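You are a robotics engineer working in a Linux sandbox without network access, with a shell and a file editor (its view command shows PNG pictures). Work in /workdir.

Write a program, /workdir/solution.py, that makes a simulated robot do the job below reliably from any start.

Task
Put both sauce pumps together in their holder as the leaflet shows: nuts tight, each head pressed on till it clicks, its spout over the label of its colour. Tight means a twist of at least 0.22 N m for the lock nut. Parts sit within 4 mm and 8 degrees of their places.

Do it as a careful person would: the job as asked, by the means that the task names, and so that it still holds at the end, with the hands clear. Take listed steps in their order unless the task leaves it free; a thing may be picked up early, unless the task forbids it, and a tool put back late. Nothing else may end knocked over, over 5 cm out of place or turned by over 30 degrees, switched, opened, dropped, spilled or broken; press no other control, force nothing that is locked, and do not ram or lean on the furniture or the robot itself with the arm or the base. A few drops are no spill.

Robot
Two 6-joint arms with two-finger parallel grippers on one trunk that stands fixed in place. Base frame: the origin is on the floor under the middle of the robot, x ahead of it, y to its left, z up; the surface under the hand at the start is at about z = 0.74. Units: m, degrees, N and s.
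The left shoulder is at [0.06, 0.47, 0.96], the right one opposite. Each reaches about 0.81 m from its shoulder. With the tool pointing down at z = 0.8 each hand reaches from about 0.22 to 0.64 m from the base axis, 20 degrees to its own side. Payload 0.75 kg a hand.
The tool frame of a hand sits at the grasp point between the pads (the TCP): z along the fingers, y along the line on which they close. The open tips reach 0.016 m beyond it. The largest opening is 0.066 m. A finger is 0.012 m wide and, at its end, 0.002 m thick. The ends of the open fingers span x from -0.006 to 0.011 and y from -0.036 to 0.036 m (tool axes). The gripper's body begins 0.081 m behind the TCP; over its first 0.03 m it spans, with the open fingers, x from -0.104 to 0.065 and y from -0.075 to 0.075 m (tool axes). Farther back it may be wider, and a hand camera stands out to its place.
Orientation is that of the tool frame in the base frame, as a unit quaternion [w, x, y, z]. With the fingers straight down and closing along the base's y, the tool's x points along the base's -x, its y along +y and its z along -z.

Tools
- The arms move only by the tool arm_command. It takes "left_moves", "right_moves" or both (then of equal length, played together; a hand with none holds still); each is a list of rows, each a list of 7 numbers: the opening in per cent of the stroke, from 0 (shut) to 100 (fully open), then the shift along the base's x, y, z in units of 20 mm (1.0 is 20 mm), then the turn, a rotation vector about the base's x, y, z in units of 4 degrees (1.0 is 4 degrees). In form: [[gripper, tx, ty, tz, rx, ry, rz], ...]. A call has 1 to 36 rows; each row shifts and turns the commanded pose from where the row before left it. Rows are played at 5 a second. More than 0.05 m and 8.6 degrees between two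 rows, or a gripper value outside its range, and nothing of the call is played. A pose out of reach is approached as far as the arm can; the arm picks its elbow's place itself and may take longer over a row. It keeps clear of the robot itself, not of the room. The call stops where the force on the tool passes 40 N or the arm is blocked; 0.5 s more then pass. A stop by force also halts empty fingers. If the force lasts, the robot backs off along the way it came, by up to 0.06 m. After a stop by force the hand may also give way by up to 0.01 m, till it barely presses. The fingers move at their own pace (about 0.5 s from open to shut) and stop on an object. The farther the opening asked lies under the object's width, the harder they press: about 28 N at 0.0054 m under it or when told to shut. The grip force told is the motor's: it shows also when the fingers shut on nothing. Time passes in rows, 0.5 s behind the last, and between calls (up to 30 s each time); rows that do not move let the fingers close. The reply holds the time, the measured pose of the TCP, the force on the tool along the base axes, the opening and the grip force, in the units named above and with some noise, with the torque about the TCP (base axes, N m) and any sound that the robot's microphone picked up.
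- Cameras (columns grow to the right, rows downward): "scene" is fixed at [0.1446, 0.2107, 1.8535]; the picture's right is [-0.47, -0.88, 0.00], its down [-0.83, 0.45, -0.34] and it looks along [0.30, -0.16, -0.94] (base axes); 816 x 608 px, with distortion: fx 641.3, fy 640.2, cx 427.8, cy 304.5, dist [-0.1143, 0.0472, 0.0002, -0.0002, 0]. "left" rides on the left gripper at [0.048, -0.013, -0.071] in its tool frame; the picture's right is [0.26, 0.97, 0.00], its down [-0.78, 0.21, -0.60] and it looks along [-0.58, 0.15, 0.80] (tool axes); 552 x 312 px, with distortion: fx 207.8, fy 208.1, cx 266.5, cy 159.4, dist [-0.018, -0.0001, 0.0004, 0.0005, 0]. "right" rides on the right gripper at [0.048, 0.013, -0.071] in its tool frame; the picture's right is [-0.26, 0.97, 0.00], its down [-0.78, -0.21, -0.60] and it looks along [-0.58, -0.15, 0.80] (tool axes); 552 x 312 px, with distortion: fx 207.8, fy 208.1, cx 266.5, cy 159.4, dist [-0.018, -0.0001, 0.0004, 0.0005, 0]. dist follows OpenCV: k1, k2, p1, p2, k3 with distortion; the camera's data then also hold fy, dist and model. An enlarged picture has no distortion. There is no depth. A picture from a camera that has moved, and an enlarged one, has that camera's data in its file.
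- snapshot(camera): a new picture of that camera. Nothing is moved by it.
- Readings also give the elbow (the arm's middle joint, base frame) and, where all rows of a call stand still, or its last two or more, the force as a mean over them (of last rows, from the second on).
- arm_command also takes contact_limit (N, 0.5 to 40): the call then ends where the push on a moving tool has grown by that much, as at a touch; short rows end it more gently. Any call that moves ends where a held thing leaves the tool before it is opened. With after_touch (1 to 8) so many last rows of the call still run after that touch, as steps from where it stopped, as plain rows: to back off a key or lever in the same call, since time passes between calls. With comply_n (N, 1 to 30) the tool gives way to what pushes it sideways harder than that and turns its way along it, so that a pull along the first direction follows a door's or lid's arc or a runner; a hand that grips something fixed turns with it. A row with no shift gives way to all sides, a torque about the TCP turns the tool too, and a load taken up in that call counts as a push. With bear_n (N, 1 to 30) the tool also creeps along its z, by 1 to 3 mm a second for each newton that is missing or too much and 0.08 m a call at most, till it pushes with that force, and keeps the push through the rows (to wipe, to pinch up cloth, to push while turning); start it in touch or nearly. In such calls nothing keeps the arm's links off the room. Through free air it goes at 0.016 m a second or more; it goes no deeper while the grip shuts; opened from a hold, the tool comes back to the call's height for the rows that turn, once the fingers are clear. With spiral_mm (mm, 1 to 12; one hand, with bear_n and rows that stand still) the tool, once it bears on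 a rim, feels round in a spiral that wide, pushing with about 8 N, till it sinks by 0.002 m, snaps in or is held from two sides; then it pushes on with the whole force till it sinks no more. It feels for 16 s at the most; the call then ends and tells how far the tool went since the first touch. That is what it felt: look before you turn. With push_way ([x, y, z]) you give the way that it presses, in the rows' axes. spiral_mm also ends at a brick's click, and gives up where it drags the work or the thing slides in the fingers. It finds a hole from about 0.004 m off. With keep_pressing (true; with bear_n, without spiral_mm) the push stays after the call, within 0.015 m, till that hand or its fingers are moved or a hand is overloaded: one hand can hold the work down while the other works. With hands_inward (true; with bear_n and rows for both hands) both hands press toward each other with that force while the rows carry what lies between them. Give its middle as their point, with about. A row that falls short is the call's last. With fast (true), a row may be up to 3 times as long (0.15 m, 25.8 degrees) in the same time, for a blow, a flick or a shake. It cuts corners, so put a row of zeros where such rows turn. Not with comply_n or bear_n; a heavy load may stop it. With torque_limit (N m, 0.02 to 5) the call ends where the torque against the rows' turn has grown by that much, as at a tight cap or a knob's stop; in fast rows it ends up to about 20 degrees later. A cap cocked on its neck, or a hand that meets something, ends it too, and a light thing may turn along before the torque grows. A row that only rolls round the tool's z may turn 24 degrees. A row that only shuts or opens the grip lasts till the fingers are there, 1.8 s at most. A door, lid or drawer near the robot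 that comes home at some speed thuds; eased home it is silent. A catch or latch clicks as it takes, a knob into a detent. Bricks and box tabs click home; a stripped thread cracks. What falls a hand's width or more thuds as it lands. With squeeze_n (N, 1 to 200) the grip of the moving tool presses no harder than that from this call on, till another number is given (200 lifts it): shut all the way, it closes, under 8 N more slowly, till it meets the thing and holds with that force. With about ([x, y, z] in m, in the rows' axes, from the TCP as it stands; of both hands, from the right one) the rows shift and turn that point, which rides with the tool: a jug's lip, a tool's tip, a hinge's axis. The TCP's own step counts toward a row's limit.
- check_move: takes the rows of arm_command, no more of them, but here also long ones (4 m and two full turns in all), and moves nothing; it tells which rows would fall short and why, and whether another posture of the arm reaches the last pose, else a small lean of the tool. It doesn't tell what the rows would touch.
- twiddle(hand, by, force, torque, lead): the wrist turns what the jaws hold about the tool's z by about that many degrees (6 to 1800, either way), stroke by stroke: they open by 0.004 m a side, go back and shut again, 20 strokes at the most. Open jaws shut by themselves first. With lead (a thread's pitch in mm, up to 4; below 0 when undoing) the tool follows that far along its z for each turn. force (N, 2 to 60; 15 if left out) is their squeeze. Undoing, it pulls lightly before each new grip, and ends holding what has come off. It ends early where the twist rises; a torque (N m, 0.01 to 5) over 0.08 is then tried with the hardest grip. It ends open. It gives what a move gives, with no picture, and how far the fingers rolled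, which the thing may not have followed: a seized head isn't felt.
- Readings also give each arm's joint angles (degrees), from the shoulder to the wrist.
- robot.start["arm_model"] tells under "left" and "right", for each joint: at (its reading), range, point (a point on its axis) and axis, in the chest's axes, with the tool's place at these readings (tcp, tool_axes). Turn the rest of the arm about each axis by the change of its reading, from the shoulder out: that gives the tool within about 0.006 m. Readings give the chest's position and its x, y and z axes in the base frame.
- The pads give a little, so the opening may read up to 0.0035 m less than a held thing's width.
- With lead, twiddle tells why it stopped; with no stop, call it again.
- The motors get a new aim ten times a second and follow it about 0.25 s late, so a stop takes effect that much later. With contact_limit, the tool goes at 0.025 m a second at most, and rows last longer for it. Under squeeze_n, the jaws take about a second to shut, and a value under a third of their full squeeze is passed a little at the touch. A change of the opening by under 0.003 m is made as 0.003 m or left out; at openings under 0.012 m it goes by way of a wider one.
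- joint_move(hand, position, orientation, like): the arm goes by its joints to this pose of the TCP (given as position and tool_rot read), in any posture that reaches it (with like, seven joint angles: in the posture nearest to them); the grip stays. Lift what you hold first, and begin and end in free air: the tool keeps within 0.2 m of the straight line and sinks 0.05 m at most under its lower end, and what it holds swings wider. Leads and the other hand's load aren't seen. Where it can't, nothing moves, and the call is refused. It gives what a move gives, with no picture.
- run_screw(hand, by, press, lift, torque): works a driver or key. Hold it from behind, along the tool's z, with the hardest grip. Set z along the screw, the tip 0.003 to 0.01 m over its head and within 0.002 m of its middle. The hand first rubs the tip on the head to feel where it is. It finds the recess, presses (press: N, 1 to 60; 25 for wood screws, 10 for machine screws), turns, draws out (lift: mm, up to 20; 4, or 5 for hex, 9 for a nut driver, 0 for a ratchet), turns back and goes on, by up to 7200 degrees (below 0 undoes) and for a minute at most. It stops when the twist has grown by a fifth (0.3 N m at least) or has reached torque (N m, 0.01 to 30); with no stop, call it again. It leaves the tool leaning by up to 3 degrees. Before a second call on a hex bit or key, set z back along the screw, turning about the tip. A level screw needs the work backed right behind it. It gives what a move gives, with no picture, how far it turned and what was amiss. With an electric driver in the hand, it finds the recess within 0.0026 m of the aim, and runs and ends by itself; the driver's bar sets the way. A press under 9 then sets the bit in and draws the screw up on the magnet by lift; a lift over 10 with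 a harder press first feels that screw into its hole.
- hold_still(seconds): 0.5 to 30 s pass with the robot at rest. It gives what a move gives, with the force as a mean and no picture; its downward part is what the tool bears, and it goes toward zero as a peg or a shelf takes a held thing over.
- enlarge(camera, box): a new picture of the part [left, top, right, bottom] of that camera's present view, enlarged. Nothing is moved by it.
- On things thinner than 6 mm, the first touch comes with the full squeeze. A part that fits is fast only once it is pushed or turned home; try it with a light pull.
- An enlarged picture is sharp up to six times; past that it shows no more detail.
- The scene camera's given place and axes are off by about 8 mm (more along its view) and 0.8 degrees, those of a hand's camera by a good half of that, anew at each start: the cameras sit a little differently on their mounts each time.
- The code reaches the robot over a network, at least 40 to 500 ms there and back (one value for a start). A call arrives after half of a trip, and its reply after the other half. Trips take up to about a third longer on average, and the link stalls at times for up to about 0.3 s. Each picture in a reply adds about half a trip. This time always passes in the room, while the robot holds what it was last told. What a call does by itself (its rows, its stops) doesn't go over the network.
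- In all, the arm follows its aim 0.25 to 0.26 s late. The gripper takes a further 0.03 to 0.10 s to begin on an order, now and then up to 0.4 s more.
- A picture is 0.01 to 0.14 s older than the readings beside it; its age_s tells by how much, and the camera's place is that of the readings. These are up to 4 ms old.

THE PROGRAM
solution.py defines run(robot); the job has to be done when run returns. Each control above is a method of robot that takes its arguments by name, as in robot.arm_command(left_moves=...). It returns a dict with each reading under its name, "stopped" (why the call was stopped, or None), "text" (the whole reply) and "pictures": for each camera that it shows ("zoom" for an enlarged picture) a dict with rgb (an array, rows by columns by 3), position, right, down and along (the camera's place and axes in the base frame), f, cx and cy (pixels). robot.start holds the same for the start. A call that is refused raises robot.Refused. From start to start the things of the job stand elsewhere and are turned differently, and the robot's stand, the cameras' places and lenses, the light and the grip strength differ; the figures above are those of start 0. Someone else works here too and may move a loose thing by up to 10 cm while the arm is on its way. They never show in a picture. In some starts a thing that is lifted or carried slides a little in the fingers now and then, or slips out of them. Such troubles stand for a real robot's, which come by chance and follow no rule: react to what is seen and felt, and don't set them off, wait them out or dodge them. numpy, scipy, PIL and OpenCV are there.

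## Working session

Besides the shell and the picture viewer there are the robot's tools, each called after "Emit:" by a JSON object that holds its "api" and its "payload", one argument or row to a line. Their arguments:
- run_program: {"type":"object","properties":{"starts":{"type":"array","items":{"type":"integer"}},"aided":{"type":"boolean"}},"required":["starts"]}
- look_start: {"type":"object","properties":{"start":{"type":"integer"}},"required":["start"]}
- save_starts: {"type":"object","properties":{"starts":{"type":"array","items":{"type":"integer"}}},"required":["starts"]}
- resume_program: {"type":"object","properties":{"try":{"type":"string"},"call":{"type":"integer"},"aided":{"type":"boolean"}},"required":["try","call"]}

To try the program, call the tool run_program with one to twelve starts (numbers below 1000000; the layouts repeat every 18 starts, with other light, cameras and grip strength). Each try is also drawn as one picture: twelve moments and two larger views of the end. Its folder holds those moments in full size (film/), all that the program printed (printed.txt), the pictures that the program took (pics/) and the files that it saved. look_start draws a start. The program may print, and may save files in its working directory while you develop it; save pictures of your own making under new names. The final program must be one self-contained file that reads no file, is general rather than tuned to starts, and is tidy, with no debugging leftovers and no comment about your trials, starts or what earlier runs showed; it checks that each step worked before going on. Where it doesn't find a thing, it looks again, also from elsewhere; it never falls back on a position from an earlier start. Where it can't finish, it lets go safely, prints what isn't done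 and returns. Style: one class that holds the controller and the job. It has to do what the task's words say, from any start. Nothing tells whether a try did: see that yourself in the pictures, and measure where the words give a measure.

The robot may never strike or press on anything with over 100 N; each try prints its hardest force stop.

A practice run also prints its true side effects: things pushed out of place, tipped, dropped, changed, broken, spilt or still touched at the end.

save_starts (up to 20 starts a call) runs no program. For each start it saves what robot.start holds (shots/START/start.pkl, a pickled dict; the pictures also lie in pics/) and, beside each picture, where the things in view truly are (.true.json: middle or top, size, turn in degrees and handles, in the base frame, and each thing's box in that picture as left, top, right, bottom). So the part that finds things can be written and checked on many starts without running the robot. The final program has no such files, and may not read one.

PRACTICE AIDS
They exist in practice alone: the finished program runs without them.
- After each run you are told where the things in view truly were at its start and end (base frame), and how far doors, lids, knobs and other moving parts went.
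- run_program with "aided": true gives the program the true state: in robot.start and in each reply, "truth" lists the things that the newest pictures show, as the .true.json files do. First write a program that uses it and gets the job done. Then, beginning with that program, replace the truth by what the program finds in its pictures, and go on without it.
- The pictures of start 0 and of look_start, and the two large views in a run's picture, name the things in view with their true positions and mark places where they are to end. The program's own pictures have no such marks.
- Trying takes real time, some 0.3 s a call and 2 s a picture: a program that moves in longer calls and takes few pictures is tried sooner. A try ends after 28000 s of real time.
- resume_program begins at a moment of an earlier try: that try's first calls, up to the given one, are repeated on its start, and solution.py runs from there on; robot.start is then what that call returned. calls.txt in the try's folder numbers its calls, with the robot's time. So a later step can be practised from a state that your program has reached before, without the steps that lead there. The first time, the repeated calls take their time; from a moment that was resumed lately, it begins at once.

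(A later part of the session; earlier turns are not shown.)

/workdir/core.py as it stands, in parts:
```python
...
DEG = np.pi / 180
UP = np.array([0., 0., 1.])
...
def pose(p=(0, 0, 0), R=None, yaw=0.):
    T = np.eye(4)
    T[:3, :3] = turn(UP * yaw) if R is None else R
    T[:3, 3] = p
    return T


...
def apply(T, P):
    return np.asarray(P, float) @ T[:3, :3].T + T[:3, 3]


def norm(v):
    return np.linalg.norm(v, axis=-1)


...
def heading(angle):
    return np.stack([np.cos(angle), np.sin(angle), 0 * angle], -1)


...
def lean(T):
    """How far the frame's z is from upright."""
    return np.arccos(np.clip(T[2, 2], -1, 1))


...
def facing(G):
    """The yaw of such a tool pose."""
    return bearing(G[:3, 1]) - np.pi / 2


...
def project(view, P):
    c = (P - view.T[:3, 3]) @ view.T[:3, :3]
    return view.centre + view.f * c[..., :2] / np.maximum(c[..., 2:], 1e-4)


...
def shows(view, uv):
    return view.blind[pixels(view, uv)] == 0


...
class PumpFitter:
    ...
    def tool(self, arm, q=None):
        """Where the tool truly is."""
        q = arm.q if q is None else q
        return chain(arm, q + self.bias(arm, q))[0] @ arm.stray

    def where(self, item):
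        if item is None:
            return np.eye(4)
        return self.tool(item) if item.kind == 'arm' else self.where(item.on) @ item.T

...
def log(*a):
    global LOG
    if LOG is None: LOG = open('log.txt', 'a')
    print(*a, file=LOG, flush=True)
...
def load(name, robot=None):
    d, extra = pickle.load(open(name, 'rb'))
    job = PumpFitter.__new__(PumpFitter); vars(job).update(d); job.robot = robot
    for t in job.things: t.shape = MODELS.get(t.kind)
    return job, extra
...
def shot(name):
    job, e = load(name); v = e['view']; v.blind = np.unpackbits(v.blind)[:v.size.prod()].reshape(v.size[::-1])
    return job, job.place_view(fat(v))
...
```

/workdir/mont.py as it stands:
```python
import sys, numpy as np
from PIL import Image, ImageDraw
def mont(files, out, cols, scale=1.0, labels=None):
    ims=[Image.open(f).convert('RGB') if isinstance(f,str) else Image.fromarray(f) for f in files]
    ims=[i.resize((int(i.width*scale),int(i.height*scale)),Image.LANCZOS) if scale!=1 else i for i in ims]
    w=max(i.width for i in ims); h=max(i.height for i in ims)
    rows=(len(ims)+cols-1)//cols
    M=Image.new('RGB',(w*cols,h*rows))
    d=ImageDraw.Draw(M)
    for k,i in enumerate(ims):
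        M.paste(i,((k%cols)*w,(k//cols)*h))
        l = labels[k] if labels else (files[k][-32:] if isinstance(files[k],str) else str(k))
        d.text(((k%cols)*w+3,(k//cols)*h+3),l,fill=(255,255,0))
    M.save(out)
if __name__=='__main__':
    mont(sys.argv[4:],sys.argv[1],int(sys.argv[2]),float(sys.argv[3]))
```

View /workdir/v/a.png

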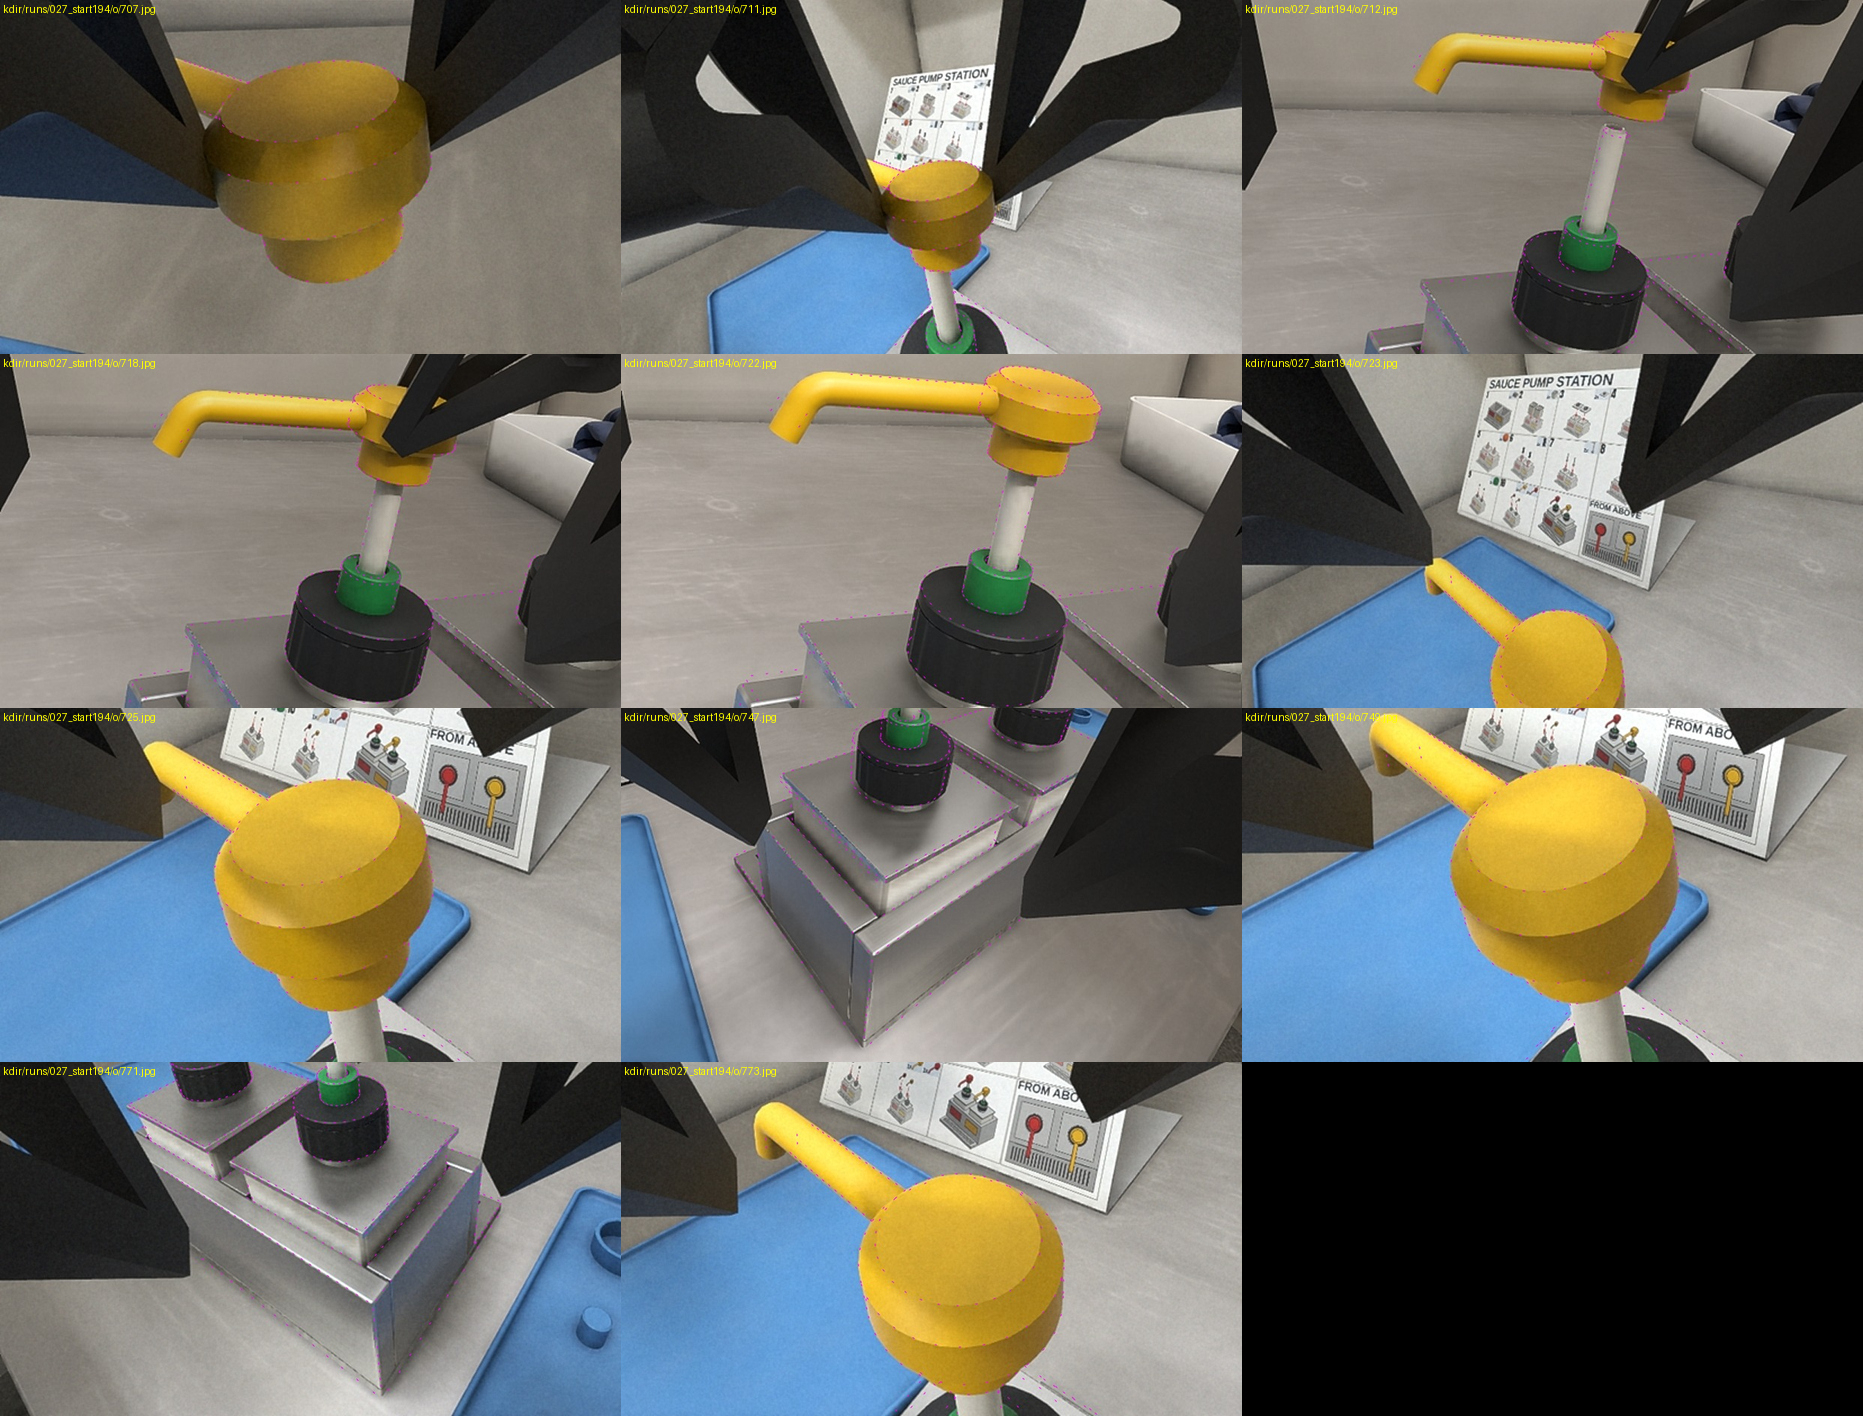

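```bash
cd /workdir && for s in 180 193; do awk '/mark collar_red/{f=1} f' runs/027_start$s/log.txt | cut -c1-130 | grep  "enter\|seated\|off\|head 0" | head -22|tail -14; echo; done; cat runs/026*/log.txt runs/026*/printed.txt | cut -c1-170 | tail -50
```

```text
  off [-0.19  0.11 -0.44 -0.02 -0.06 -0.19] change [-0.14 -0.02 -0.12 -0.02 -0.14  0.02]
   look 782 l yellow head 0.84 n70 s1.4 [-0.5  0.4  0.4  0.4  0.3  0.3] 
  enter 9 [  2.16  -3.44   2.28   0.35  -0.75 129.86] [-3.1, -4.4, -1.2]
   look 785 r yellow head 0.90 n88 s1.3 [ 0.3 -0.1 -0.1 -0.2 -0.5 -0.5] 
   look 786 l yellow head 0.84 n71 s1.6 [-0.5 -0.1 -0.1  0.   0.3  0.3] 
  off [ 0.01  0.86  1.19  0.28 -0.13  0.04] change [-0.34  0.42  0.25  0.26  0.23  0.41]
   look 792 l yellow head 0.88 n65 s1.3 [-0.6  0.1  0.3  0.6  0.5  0.5] 
  enter 9 [ -1.11   0.17  -4.47   0.76  -1.   130.85] [-0.8, -1.1, -1.1]
  enter 11 [ -0.02   2.54  -4.34  -0.49  -1.09 130.14] [1.9, 4.2, 5.0]
   look 796 l yellow head 0.90 n125 s1.8 [ 0.1 -0.5  5.5  2.1 -2.7  6.2] 
   look 797 r yellow head 0.86 n98 s1.3 [-0.1  1.1  0.7 -0.4 -0.2  0.3] 
  seated True [ 0.47 -0.29  6.08 -2.47 -2.03  6.02]
   look 799 r yellow head 0.87 n110 s2.5 [ 0.1  0.4  1.6  0.4 -0.9 -7. ] 
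   look 825 r yellow head 0.89 n106 s2.5 [-0.7  0.1  0.8  4.6 -2.1  0.6] 

   look 706 l yellow head 0.79 n85 s2.6 [-0.   0.  -0.1  1.5 -2.  -0.2] 
  off [ 0.65  0.34 -0.02 -0.05 -0.31 -0.25] change [-1.32 -1.02 -0.57 -1.45  1.85  0.02]
   look 711 r yellow head 0.83 n88 s2.4 [ 0.  -0.   0.  -0.8  1.3  0.3] 
   look 712 l yellow head 0.80 n85 s1.5 [ 0.   0.  -0.1  0.6 -1.3 -0.1] 
  off [ 0.68  0.06 -0.29 -0.1  -0.29 -0.09] change [-0.28 -0.11  0.03  0.14  0.01 -0.28]
   look 714 l yellow head 0.76 n88 s0.8 [-0.4 -0.3  0.  -0.4 -0.4 -0. ] 
  enter 9 [  0.11   0.33  -4.29   0.14  -0.75 -29.7 ] [1.9, 3.6, 1.8]
  enter 11 [  0.32   0.21  -4.5    0.71  -0.34 -29.76] [-1.6, -0.9, -0.1]
   look 718 l yellow head 0.85 n130 s4.3 [ 1.9 -0.5  6.4 -0.3  2.  -6.7] 
   look 719 r yellow head 0.90 n126 s2.3 [-0.9  0.1 -0.1 -0.3 -0.   6.9] 
  seated True [-0.13  0.56  4.71  1.18  1.03  1.3 ]
   look 721 r yellow head 0.86 n118 s1.5 [-0.   0.1  1.3 -0.4  0.8 -0.4] 
   look 745 r yellow head 0.81 n119 s3.9 [-0.7 -0.8  0.9  8.1  0.2 -1.7] 
   look 769 r yellow head 0.82 n121 s2.9 [ 0.7 -1.3  1.   1.7 -4.8  3.3] 

head [ 0.37 -0.33  0.74] 179.56346033018008
  hold cost 0.0 tilt 35
   look 552 right red head 0.81 [ 0.47 -0.15 -0.    0.05 -0.18  0.02] n72 s2.0
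   look 554 right red head 0.81 [-0.27  0.1  -0.07  0.04 -0.11 -0.47] n98 s1.8
  at grasp [-0.06 -0.68 -1.15  0.08  0.33 -0.16]
  shut 0.0363 28.0 [-0.51 -0.62 -0.87  0.36  0.18  0.18]
  lifted 0.0363
   look 560 right red head 0.80 [0.11 0.47 0.56 1.47 2.03 0.83] n84 s1.5
   look 562 right red head 0.82 [ 0.09  0.31 -0.14  0.08  0.22  0.19] n85 s0.7
   look 562 right plunger 1.00 [-0.43  0.03  0.02 -0.01 -0.01  0.  ] n14 s0.8
   look 563 left plunger 0.94 [ 0.05  0.09  0.03 -0.    0.   -0.  ] n19 s0.9
      moved red head (np.float64(0.76), np.float64(3.5))
   look 563 left red head 0.77 [-0.67 -0.17  0.51  0.4   1.32  0.37] n70 s2.2
  off [-0.89 -0.61 -2.33 -0.6   2.24  0.82] change [-0.36 -0.    0.11 -0.47 -1.45 -0.51]
== mark headlined call 566 t 1409 01:08:12
entered [([0.37, 0.06, 0.965], -64.0, 2, 0.948), ([0.402, 0.075, 0.906], -51.0, 1, 0.856)] [0.07, -0.08, 0.0] [-1.9, -2.8, -0.9] None []
   look 568 left red head 0.84 [-0.07 -0.   -0.2   0.06  0.03  0.24] n69 s0.7
   look 568 left plunger 0.90 [ 0.07  0.1  -0.01  0.   -0.    0.  ] n14 s0.7
   look 569 right red head 0.84 [-0.06 -0.01  0.22 -0.23 -0.56 -0.02] n86 s1.6
   look 569 right plunger 1.00 [-0.02 -0.04  0.   -0.    0.01 -0.  ] n12 s0.5
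   look 570 left nut 0.96 [ 0.9  -0.21 -0.28 -0.04 -0.02  0.  ] n57 s3.2
F 4 [405.48  74.33 951.19] [([0.371, 0.062, 0.963], -64.0, 3, 0.945), ([0.403, 0.077, 0.906], -50.0, 1, 0.856)] [-0.1, 0.1, -0.02] [1.2, 1.2, 6.1] None []
t: 1416.3
F 8 [406.12  74.74 950.4 ] [([0.372, 0.062, 0.961], -63.0, 4, 0.944), ([0.403, 0.077, 0.906], -50.0, 1, 0.856)] [-0.14, 0.1, -0.04] [1.5, 0.4, 9.9] None []
t: 1418.1
F 12 [406.68  75.69 950.06] [([0.373, 0.063, 0.961], -63.0, 4, 0.943), ([0.403, 0.078, 0.906], -50.0, 2, 0.856)] [-0.1, 0.07, -0.01] [0.6, 1.1, 11.4] None []
t: 1420.0
F 16 [407.26  76.96 949.73] [([0.373, 0.064, 0.96], -63.0, 5, 0.941), ([0.404, 0.078, 0.906], -50.0, 2, 0.856)] [-0.15, 0.07, 0.01] [-0.8, -1.6, 15.3] None []
t: 1421.9
F 20 [408.72  78.68 948.96] [([0.374, 0.065, 0.961], -64.0, 2, 0.944), ([0.404, 0.079, 0.906], -49.0, 2, 0.856)] [-0.15, 0.09, 0.02] [-1.4, -3.1, 18.3] None []
t: 1423.8
F 25 [410.17  80.89 943.82] [([0.374, 0.067, 0.959], -65.0, 3, 0.942), ([0.405, 0.079, 0.906], -50.0, 3, 0.856)] [-0.09, 0.09, -0.01] [-3.0, -5.3, 23.4] None ['heard: sna
t: 1425.6
F 30 [411.7   83.71 942.84] [([0.375, 0.069, 0.96], -66.0, 5, 0.942), ([0.405, 0.08, 0.907], -50.0, 4, 0.856)] [-0.05, 0.08, 0.01] [-3.2, -7.3, 28.4] None []
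t: 1427.4
   look 578 left red head 0.43 [0. 0. 0. 0. 0. 0.] n69 s1.4
up [([0.37, 0.062, 0.958], -68.0, 2, 0.943), ([0.403, 0.076, 0.906], -52.0, 1, 0.856)] [0.23, -0.12, 0.07] [3.9, 4.9, 22.7] None []
   look 582 left red head 0.93 [ 3.52  0.3  -3.08  1.47 -3.38 -0.06] n90 s4.0
end [([0.373, 0.059, 0.955], -60.0, 5, 0.936), ([0.404, 0.077, 0.906], -44.0, 0, 0.856)] [-0.12, 0.02, 0.02] [0.8, 1.2, -0.7] None []
```

```bash
cd /workdir && for s in 193 194 180; do grep -E "tighten|stroke|STOP.*(force|torque)" runs/027_start$s/log.txt | head -52 | sed 's/stopped in row//; s/(right hand): the//; s/(left hand): the//; s/T\[.*y/y/' | cut -c1-85 > /tmp/n$s; done; paste /tmp/n193 /tmp/n194 | expand -t 88; grep -c stroke /tmp/n180; tail -8 /tmp/n180
```

```text
  tighten left 25.0 -104.75534957194107 5.244650428058929                                 tighten left 25.0 -103.1760183433876 6.823981656612409
   stroke 0 111 False 0.0508 [-0.05, -0.17, 0.06] y-90 t0 z0.745]                          stroke 0 110 False 0.0508 [-0.06, -0.19, 0.06] y-90 t0 z0.745]
   stroke 1 110 False 0.05 [-0.15, -0.11, 0.03] y-90 t0 z0.745]                            stroke 1 110 False 0.0499 [-0.07, -0.23, 0.07] y-90 t0 z0.745]
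   stroke 2 110 False 0.0511 [-0.02, -0.13, -0.03] y-90 t0 z0.745]                         stroke 2 111 False 0.0508 [-0.2, -0.29, 0.08] y-90 t0 z0.745]
   stroke 3 110 False 0.0508 [-0.08, -0.26, 0.03] y-90 t0 z0.745]                          stroke 3 110 False 0.0508 [-0.06, -0.22, 0.03] y-90 t0 z0.745]
   stroke 4 110 False 0.05 [0.06, -0.11, -0.02] y-90 t0 z0.745]                            stroke 4 110 False 0.0499 [-0.23, -0.28, 0.05] y-90 t0 z0.745]
   stroke 5 111 False 0.0511 [-0.1, -0.18, 0.08] y-90 t0 z0.745]                           stroke 5 111 False 0.0511 [-0.06, -0.26, 0.09] y-90 t0 z0.745]
   stroke 6 111 False 0.0508 [-0.03, -0.04, -0.04] y-90 t0 z0.745]                         stroke 6 110 False 0.0508 [0.02, -0.22, 0.04] y-90 t0 z0.745]
   stroke 7 111 False 0.05 [0.06, -0.11, -0.02] y-90 t0 z0.745]                            stroke 7 111 False 0.0499 [0.11, -0.09, -0.02] y-90 t0 z0.745]
   stroke 8 110 False 0.0508 [-0.13, -0.24, 0.03] y-90 t0 z0.745]                          stroke 8 110 False 0.0508 [-0.12, -0.26, 0.08] y-90 t0 z0.745]
   stroke 9 110 False 0.0511 [0.14, -0.07, 0.26] y-90 t0 z0.745]                           stroke 9 109 False 0.0508 [-0.1, -0.15, 0.32] y-90 t0 z0.745]
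   stroke 10 110 False 0.0511 [-0.12, -0.18, 0.12] y-90 t0 z0.745]                      STOP 500  13  torque grew by the amount asked; the commanded pose is now the measured
   stroke 11 110 False 0.0515 [0.04, 0.02, -0.04] y-90 t0 z0.745]                          stroke 10 25 True 0.0511 [-0.19, 0.05, -0.02] y-90 t0 z0.745]
   stroke 12 113 False 0.0508 [-0.05, 0.0, -0.13] y-90 t0 z0.745]                       STOP 506  9  torque grew by the amount asked; the commanded pose is now the measured 
   stroke 13 113 False 0.0504 [0.13, -0.03, -0.17] y-90 t0 z0.745]                         stroke 11 91 True 0.0511 [0.04, 0.09, 0.0] y-90 t0 z0.745]
STOP 478  4  torque grew by the amount asked; the commanded pose is now the measured       stroke 12 109 False 0.0506 [-0.03, -0.1, 0.24] y-90 t0 z0.745]
   stroke 14 2 True 0.0504 [-0.12, 0.01, -0.07] y-90 t0 z0.745]                         STOP 517  3  torque grew by the amount asked; the commanded pose is now the measured 
   stroke 15 112 False 0.05 [-0.18, -0.14, -0.04] y-90 t0 z0.745]                          stroke 13 1 True 0.0499 [-0.09, -0.11, -0.04] y-90 t0 z0.745]
   stroke 16 113 False 0.0504 [-0.02, 0.08, -0.15] y-90 t0 z0.745]                      STOP 523  6  torque grew by the amount asked; the commanded pose is now the measured 
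   stroke 17 113 False 0.0504 [0.06, 0.1, -0.19] y-90 t0 z0.745]                           stroke 14 1 True 0.0499 [-0.04, 0.0, 0.0] y-90 t0 z0.745]
   stroke 18 113 False 0.0504 [0.16, 0.15, -0.21] y-90 t0 z0.745]                         tighten right 25.0 -4.836518171579171 105.16348182842083
   stroke 19 112 False 0.0504 [0.14, 0.04, -0.19] y-90 t0 z0.745]                          stroke 0 110 False 0.0504 [0.31, -0.11, 0.09] y163 t1 z0.882]
   stroke 20 113 False 0.05 [0.01, -0.1, -0.18] y-90 t0 z0.745]                            stroke 1 110 False 0.0511 [0.3, -0.08, 0.05] y53 t1 z0.881]
STOP 529  6  torque grew by the amount asked; the commanded pose is now the measured       stroke 2 110 False 0.0506 [0.31, -0.11, 0.11] y-55 t2 z0.880]
   stroke 21 4 True 0.05 [-0.13, -0.1, -0.01] y-90 t0 z0.745]                              stroke 3 111 False 0.0506 [0.1, 0.02, -0.02] y-166 t1 z0.879]
STOP 535  3  torque grew by the amount asked; the commanded pose is now the measured       stroke 4 110 False 0.0511 [0.17, -0.09, 0.05] y84 t2 z0.879]
   stroke 22 0 True 0.0493 [0.1, 0.2, 0.07] y-90 t0 z0.745]                                stroke 5 110 False 0.0506 [0.33, -0.06, 0.06] y-25 t1 z0.878]
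  tighten right 25.0 -9.50402516988709 100.4959748301129                                   stroke 6 110 False 0.0506 [0.18, -0.09, 0.01] y-135 t2 z0.877]
   stroke 0 110 False 0.0511 [0.11, -0.07, 0.04] y-130 t2 z0.882]                          stroke 7 110 False 0.0511 [0.31, 0.02, 0.04] y116 t2 z0.876]
   stroke 1 110 False 0.0504 [0.06, 0.02, -0.04] y121 t2 z0.881]                           stroke 8 110 False 0.0501 [0.15, -0.02, 0.01] y8 t1 z0.875]
   stroke 2 110 False 0.0508 [0.21, -0.1, 0.06] y10 t1 z0.880]                             stroke 9 108 False 0.0506 [0.17, 0.08, 0.48] y-96 t1 z0.874]
   stroke 3 110 False 0.0511 [0.29, -0.13, 0.05] y-100 t2 z0.880]                          stroke 10 107 False 0.0501 [0.1, 0.05, 0.57] y-103 t1 z0.874]
   stroke 4 111 False 0.0504 [0.27, -0.1, 0.08] y152 t1 z0.879]                         STOP 614  4  torque grew by the amount asked; the commanded pose is now the measured 
   stroke 5 111 False 0.0508 [0.27, -0.07, 0.04] y41 t1 z0.878]                            stroke 11 2 True 0.0511 [-0.03, 0.09, 0.04] y-103 t0 z0.874]
   stroke 6 110 False 0.0511 [0.31, -0.12, 0.03] y-69 t1 z0.877]                           stroke 12 108 False 0.0511 [-0.13, -0.15, 0.46] y-102 t4 z0.875]
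   stroke 7 110 False 0.0504 [0.14, 0.06, -0.03] y-178 t1 z0.876]                       STOP 627  18  force on the tool passed its limit at 40 N (the readings are from after
   stroke 8 111 False 0.0508 [0.22, -0.02, 0.06] y72 t1 z0.875]                            stroke 13 57 False 0.0508 [-0.15, -0.04, -0.13] y-103 t3 z0.874]
   stroke 9 109 False 0.0511 [0.26, -0.04, 0.16] y-28 t0 z0.874]                        STOP 632  3  torque grew by the amount asked; the commanded pose is now the measured 
   stroke 10 110 False 0.0508 [0.11, 0.06, 0.15] y-32 t0 z0.874]                           stroke 14 1 True 0.0508 [0.02, -0.1, -0.03] y-103 t1 z0.874]
   stroke 11 109 False 0.0504 [0.01, 0.01, 0.13] y-33 t1 z0.874]                        STOP 638  5  torque grew by the amount asked; the commanded pose is now the measured 
STOP 626  16  force on the tool passed its limit at 40 N (the readings are from after      stroke 15 1 True 0.0508 [-0.08, 0.14, 0.09] y-104 t1 z0.874]
   stroke 12 34 False 0.0497 [-0.02, -0.25, -0.25] y-32 t2 z0.874]                      STOP 737  4  force on the tool passed its limit at 46 N (the readings are from after 
STOP 631  16  torque grew by the amount asked; the commanded pose is now the measured   STOP 761  3  force on the tool passed its limit at 43 N (the readings are from after 
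   stroke 13 48 True 0.0493 [-0.03, 0.18, 0.05] y-39 t2 z0.874]                         STOP 787  4  force on the tool passed its limit at 43 N (the readings are from after 
STOP 637  6  torque grew by the amount asked; the commanded pose is now the measured    
   stroke 14 2 True 0.0497 [-0.12, 0.04, -0.02] y-39 t1 z0.874]                         
STOP 757  5  force on the tool passed its limit at 40 N (the readings are from after    
STOP 783  5  force on the tool passed its limit at 43 N (the readings are from after    
30
   stroke 11 108 False 0.0498 [0.16, 0.02, 0.34] y-94 t2 z0.874]
STOP 693  15  torque grew by the amount asked; the commanded pose is now the measured
   stroke 12 35 True 0.0498 [0.06, -0.17, -0.06] y-94 t1 z0.874]
STOP 699  16  torque grew by the amount asked; the commanded pose is now the measured
   stroke 13 14 True 0.0502 [0.17, -0.11, 0.06] y-99 t1 z0.874]
STOP 813  5  force on the tool passed its limit at 45 N (the readings are from after 
STOP 839  4  force on the tool passed its limit at 44 N (the readings are from after 
STOP 865  3  force on the tool passed its limit at 42 N (the readings are from after 
```

```bash
cd /workdir && awk '/mark ball_red/{f=1} f' runs/027_start188/log.txt | cut -c1-330 | grep -v "look\|colour" | head -14; python3 - <<'E'
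from core import *
job,e=load('runs/027_start188/spring_yellow.pkl')
for a in job.arms: T=job.tool(a); print(a.name,T[:3,3],facing(T)/DEG,180-lean(T)/DEG,a.q/DEG,'sag',a.sag/DEG,a.offsets/DEG)
job,e=load('runs/027_start188/end.pkl')
for t in job.things: print(t.kind,job.where(t)[:3,3]*1000,t.lost)
E
ls runs/027_start188/film; python3 mont.py v/a.png 2 1 runs/027_start188/film/{10,11}*
```

```text
== mark ball_red call 280 t 580 02:03:42 cpu 34 rss 267
  hold cost 0.5 tilt 30
  shut 0.0234 9.0 [ 2.16  1.14  1.1   0.24 -0.19 -0.05]
      moved spring (0.72, 3.4)
  off [ 1.21 -0.2   2.85  0.13 -0.06 -0.11] change [ 0.55  0.19 -0.37  1.88 -2.81 -0.03]
  enter 6 [  0.2   -0.14 -11.61   0.55   0.39 -99.99] [-1.4, -3.2, -1.1]
  enter 25 [ -1.22  -1.51 -26.25   0.19   0.18 -99.8 ] [-1.9, -3.7, -1.2]
  enter 28 [  0.04  -0.23 -29.1    0.36  -0.02 -99.89] [1.5, 2.9, -0.9]
== mark spring_yellow call 305 t 636 02:05:04 cpu 36 rss 267
  hold cost 19.7 tilt 30
STOP 306 stopped in row 13 (right hand): the force on the tool passed its limit at 44 N (the readings are from after the stop); the commanded pose is now the measured one [] 0.066 0.0403
TROUBLE the right arm was stopped on its way
  hold cost 20.0 tilt 30
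STOP 309 stopped in row 11 (right hand): the force on the tool passed its limit at 48 N (the readings are from after the stop); the commanded pose is now the measured one [] 0.066 0.0394
left [0.26 0.21 0.99] -39.031348109866165 29.909042137202505 [ 58.08 -19.62 129.63 -12.17  40.55  21.97] sag [ 0.    0.03 -0.15  0.    0.02  0.  ] [ 0.11 -0.44  0.49 -1.87  2.23  5.  ]
right [0.4  0.07 0.96] 57.69837937921789 33.2353408147564 [58.91 37.65 58.69 -4.26 48.71  3.51] sag [ 0.    0.07 -0.22  0.    0.03  0.  ] [-1.26 -0.65  0.3   3.1   2.39 -3.48]
holder [423.87  10.63 740.46] False
jar [406.43  67.84 752.49] False
jar [441.29 -46.97 752.48] False
cover [406.61  67.69 853.51] False
cover [441.19 -47.16 853.51] False
barrel [441.13 -46.68 768.56] False
barrel [406.96  68.01 768.33] False
nut [ 445.19 -390.82  744.73] False
nut [ 445.42 -312.04  744.76] False
ball [441.1  -46.72 771.56] False
ball [406.94  67.99 771.33] False
collar [ 309.28 -253.86  744.93] False
collar [ 309.41 -187.97  744.93] False
red head [ 367.12 -319.58  745.01] False
yellow head [ 391.02 -474.47  740.37] False
plunger [ 469.09 -479.63  741.53] False
plunger [ 551.7  -407.98  745.14] False
spring [406.76  67.87 796.33] False
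spring [504.04 -84.25 744.23] False
00_0s.png
01_24s.png
02_52s.png
03_106s.png
04_137s.png
05_181s.png
06_228s.png
07_286s.png
08_358s.png
09_471s.png
10_584s.png
11_688s.png
```

View /workdir/v/a.png

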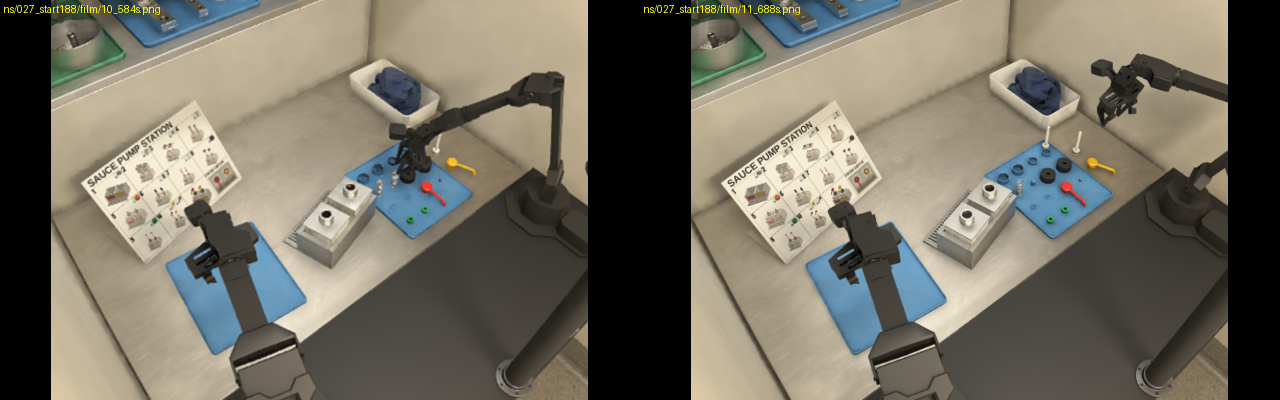

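```bash
cd /workdir && grep -h "^spring" runs/027_start*/log.txt | cut -c1-140; for s in 180 181 194 197 183; do grep -m1 -B4 -A3 "not where it was" runs/027_start$s/log.txt | cut -c1-150; echo; done
```

```text
spring [0.91 0.96 0.77 0.82] colour 0.96 score 0.86 [ 462.15 -196.34  744.92] True
spring [0.79 0.76 0.96 0.96 0.87] colour 0.95 score 0.89 [ 461.29 -261.31  744.97] True
spring [0.75 0.66 0.82 0.7  0.85 0.89 0.83] colour 0.95 score 0.85 [ 511.49 -207.56  745.1 ] True
spring [0.98 0.71 0.83 0.59 0.67 0.87] colour 0.91 score 0.85 [ 511.83 -140.69  745.  ] True
spring [0.82 0.96 0.85 0.8 ] colour 0.88 score 0.86 [ 511.78 -140.89  744.89] True
spring [0.93 0.77 0.92 0.93 0.94 0.87] colour 0.88 score 0.93 [ 512.47 -205.73  745.03] True
spring [1.   0.84 0.75 0.97] colour 0.98 score 0.89 [ 460.39 -190.96  745.01] True
spring [0.87 0.91 0.83 0.94 0.83] colour 0.98 score 0.89 [ 462.1  -255.91  744.98] True
spring [0.52 0.44 0.4  0.41] colour 0.97 score 0.44 [ 519. -101.  742.] False
spring [0.8  0.94 0.94 0.94 0.8 ] colour 0.99 score 0.90 [ 455.89 -253.73  745.04] True
spring [0.51 0.44 0.4  0.4 ] colour 0.97 score 0.44 [ 519. -101.  742.] False
spring [0.64 0.95 0.72 0.8 ] colour 0.92 score 0.78 [504.88 -84.3  744.51] False
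spring [0.78 0.73 1.   0.83 0.76] colour 0.97 score 0.84 [ 463.92 -245.12  745.  ] True
spring [0.63 0.75 0.7  0.81 0.84] colour 0.97 score 0.78 [ 463.33 -310.65  745.01] True
spring [0.75 0.83 0.69 0.96 0.89] colour 0.94 score 0.86 [ 465.6  -187.16  744.94] True
spring [0.7  0.78 0.93 0.95 0.87] colour 0.94 score 0.88 [ 464.75 -252.5   745.04] True
spring [0.96 0.84 0.71 0.93 0.94 0.94] colour 0.96 score 0.94 [ 503.67 -205.97  745.03] True
spring [0.8  0.84 0.94 0.79] colour 0.95 score 0.84 [ 505.11 -141.16  744.93] True
== mark found call 40 t 66 01:53:57 cpu 17 rss 269
  hold cost 0.5 tilt 20
   look 42 l jar 0.40 n92 s1.6  T[-52 -19 1 y-1 t0 z0.745]
      colour 0.93
TROUBLE the jar is not where it was
jar [0.99 0.99 0.97 0.99 0.95 0.96 1.  ] colour 0.99 score 0.99 [522.46 376.05 745.07] True
  hold cost 0.7 tilt 20
   look 63 l jar 0.95 n93 s1.1 [ 1.4 -0.3 -0.  -0.   0.  -0.2] T[-7 4 -0 y0 t0 z0.745]

== mark found call 75 t 158 01:55:20 cpu 20 rss 267
  hold cost 0.3 tilt 20
   look 77 l jar 0.50 n38 s3.0  T[1 -37 1 y-0 t0 z0.745]
      colour 0.50
TROUBLE the jar is not where it was
jar [0.89 0.94 1.   0.95 0.96 0.88] colour 0.98 score 0.96 [551.38 443.07 744.39] False
  hold cost 0.5 tilt 20
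   look 98 l jar 0.77 n40 s1.5 [ 1.1  1.6  0.3  0.  -0.   1.2] T[-2 -1 0 y-0 t0 z0.745]

== mark jar_red call 66 t 139 01:54:59 cpu 19 rss 267
  hold cost 0.5 tilt 20
   look 68 l jar 0.38 n91 s3.4  T[5 93 -0 y-1 t0 z0.745]
      colour 0.35
TROUBLE the jar is not where it was
jar [0.92 1.   0.93 0.95 0.94] colour 0.99 score 0.96 [542.32 369.19 745.  ] True
  hold cost 0.6 tilt 20
   look 90 l jar 0.89 n96 s1.1 [ 0.6  0.9  0.  -0.   0.   0.2] T[-1 -6 -0 y-0 t0 z0.745]

== mark jar_yellow call 87 t 187 01:56:06 cpu 21 rss 266
  hold cost 0.2 tilt 20
   look 90 l jar 0.42 n101 s4.2  T[-84 -7 2 y0 t0 z0.745]
      colour 0.72
TROUBLE the jar is not where it was
jar [0.99 0.96 0.95 0.95 1.   1.  ] colour 0.99 score 0.99 [522.43 488.26 744.96] True
  hold cost 0.4 tilt 20
   look 111 l jar 0.95 n94 s1.1 [ 0.7 -0.7 -0.  -0.   0.  -0.2] T[-8 -2 0 y0 t0 z0.745]

== mark cover_yellow call 144 t 331 01:58:36 cpu 25 rss 267
  hold cost 0.6 tilt 25
   look 147 l cover 0.38 n137 s2.1  T[60 -10 -0 y-1 t0 z0.745]
      colour 0.22
TROUBLE the cover is not where it was
cover [0.96 0.92 0.91 0.91 0.95] colour 0.97 score 0.94 [424.67 469.51 744.95] True
  hold cost 0.7 tilt 25
   look 168 l cover 0.93 n130 s0.7 [-0.  1.  0.  0.  0.  0.] T[-3 -3 -0 y0 t0 z0.745]
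```

```bash
cd /workdir && cat > t10.py <<'E'
from core import *
import re,glob
from scipy.optimize import minimize
data=[]
for d in sorted(glob.glob('runs/027_start*')):
    for l in open(d+'/log.txt'):
        m=re.match(r'\s+look (\d+) r spring (0\.\d+|1.00).* y(-\d+) t0 z0.745',l)
        if m and float(m[2])>.8:
            job,v=shot(d+'/o/%03d.pkl'%int(m[1]))
            sp=min([t for t in job.things if t.kind=='spring'],key=lambda t:norm(job.where(t)[:3,3]-job.tool(job.right)[:3,3]))
            T=pose(job.where(sp)[:3,3],yaw=int(m[3])*DEG)
            r=v.image[...,0]/(v.image[...,2]+3); w=np.clip((r-np.percentile(r,20))/.3,0,1).astype(np.float32)
            px=v.f/norm(v.T[:3,3]-T[:3,3])/1000
            w=cv2.GaussianBlur(w,(0,0),.5*px)-cv2.GaussianBlur(w,(0,0),1.5*px)
            data.append((v,T,w,np.zeros(3)))
t=np.arange(0,9,1/24); K=np.array([0,.25,.5,.75,1,1.5,2,4.5,7,7.5,8,8.25,8.5,8.75,9])
def score(z,R,d,off):
    v,T,w,_=d; uv=project(v,apply(T,R*1e-3*heading(t*2*np.pi)+np.interp(t,K,z)[:,None]*UP*1e-3)+off*1e-3).astype(np.float32)
    from scipy.ndimage import map_coordinates
    return (map_coordinates(w,uv.T[::-1],order=1)*shows(v,uv)).mean()
z=np.clip(7.55*(K-.42),.9,59.1); R=11.1
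for it in range(3):
    for d in data: d[3][:]=minimize(lambda o:-score(z,R,d,o)+.0005*o@o,d[3],method='Powell',options=dict(xtol=.01,ftol=1e-4)).x
    x=minimize(lambda x:-np.mean([score(x[1:],x[0],d,d[3]) for d in data])+1e-4*((x-np.r_[R,z])**2).sum(),np.r_[R,z],method='BFGS',options=dict(eps=.02)).x; R,z=x[0],x[1:]
    print(R,z,np.mean([score(z,R,d,d[3]) for d in data]),np.mean([d[3] for d in data],0))
ims=[]
for v,T,w,off in data[1:16:4]:
    c=project(v,apply(T,UP*.03)); h=v.f*.042/norm(v.T[:3,3]-T[:3,3]); k=350/h
    M=np.array([[-k,0,230+k*c[0]],[0,-k,370+k*c[1]]]); im=cv2.warpAffine(v.rgb,M,(460,700),flags=cv2.INTER_CUBIC)
    uv=project(v,apply(T,R*1e-3*heading(t*2*np.pi)+np.interp(t,K,z)[:,None]*UP*1e-3)+off*1e-3)@M[:,:2].T+M[:,2]
    for i,p in enumerate(uv): cv2.circle(im,tuple(p.astype(int)),2,(255,0,0) if i<24 or i>=192 else (255,0,255),-1)
    ims.append(im)
cv2.imwrite('v/a.png',np.hstack(ims)[:,:,::-1])
E
python3 t10.py
```

```text
11.18989515552581 [ 0.99  0.84  0.93  2.6   4.48  8.33 12.23 30.5  49.27 52.84 57.1  58.93 59.17 59.6  59.32] 0.15714106 [ 0.38  0.39 -0.6 ]
11.18989515552581 [ 0.99  0.84  0.93  2.6   4.48  8.33 12.23 30.5  49.27 52.84 57.1  58.93 59.17 59.6  59.32] 0.15773985 [ 0.33  0.32 -0.43]
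11.18989515552581 [ 0.99  0.84  0.93  2.6   4.48  8.33 12.23 30.5  49.27 52.84 57.1  58.93 59.17 59.6  59.32] 0.15774229 [ 0.33  0.32 -0.43]
```

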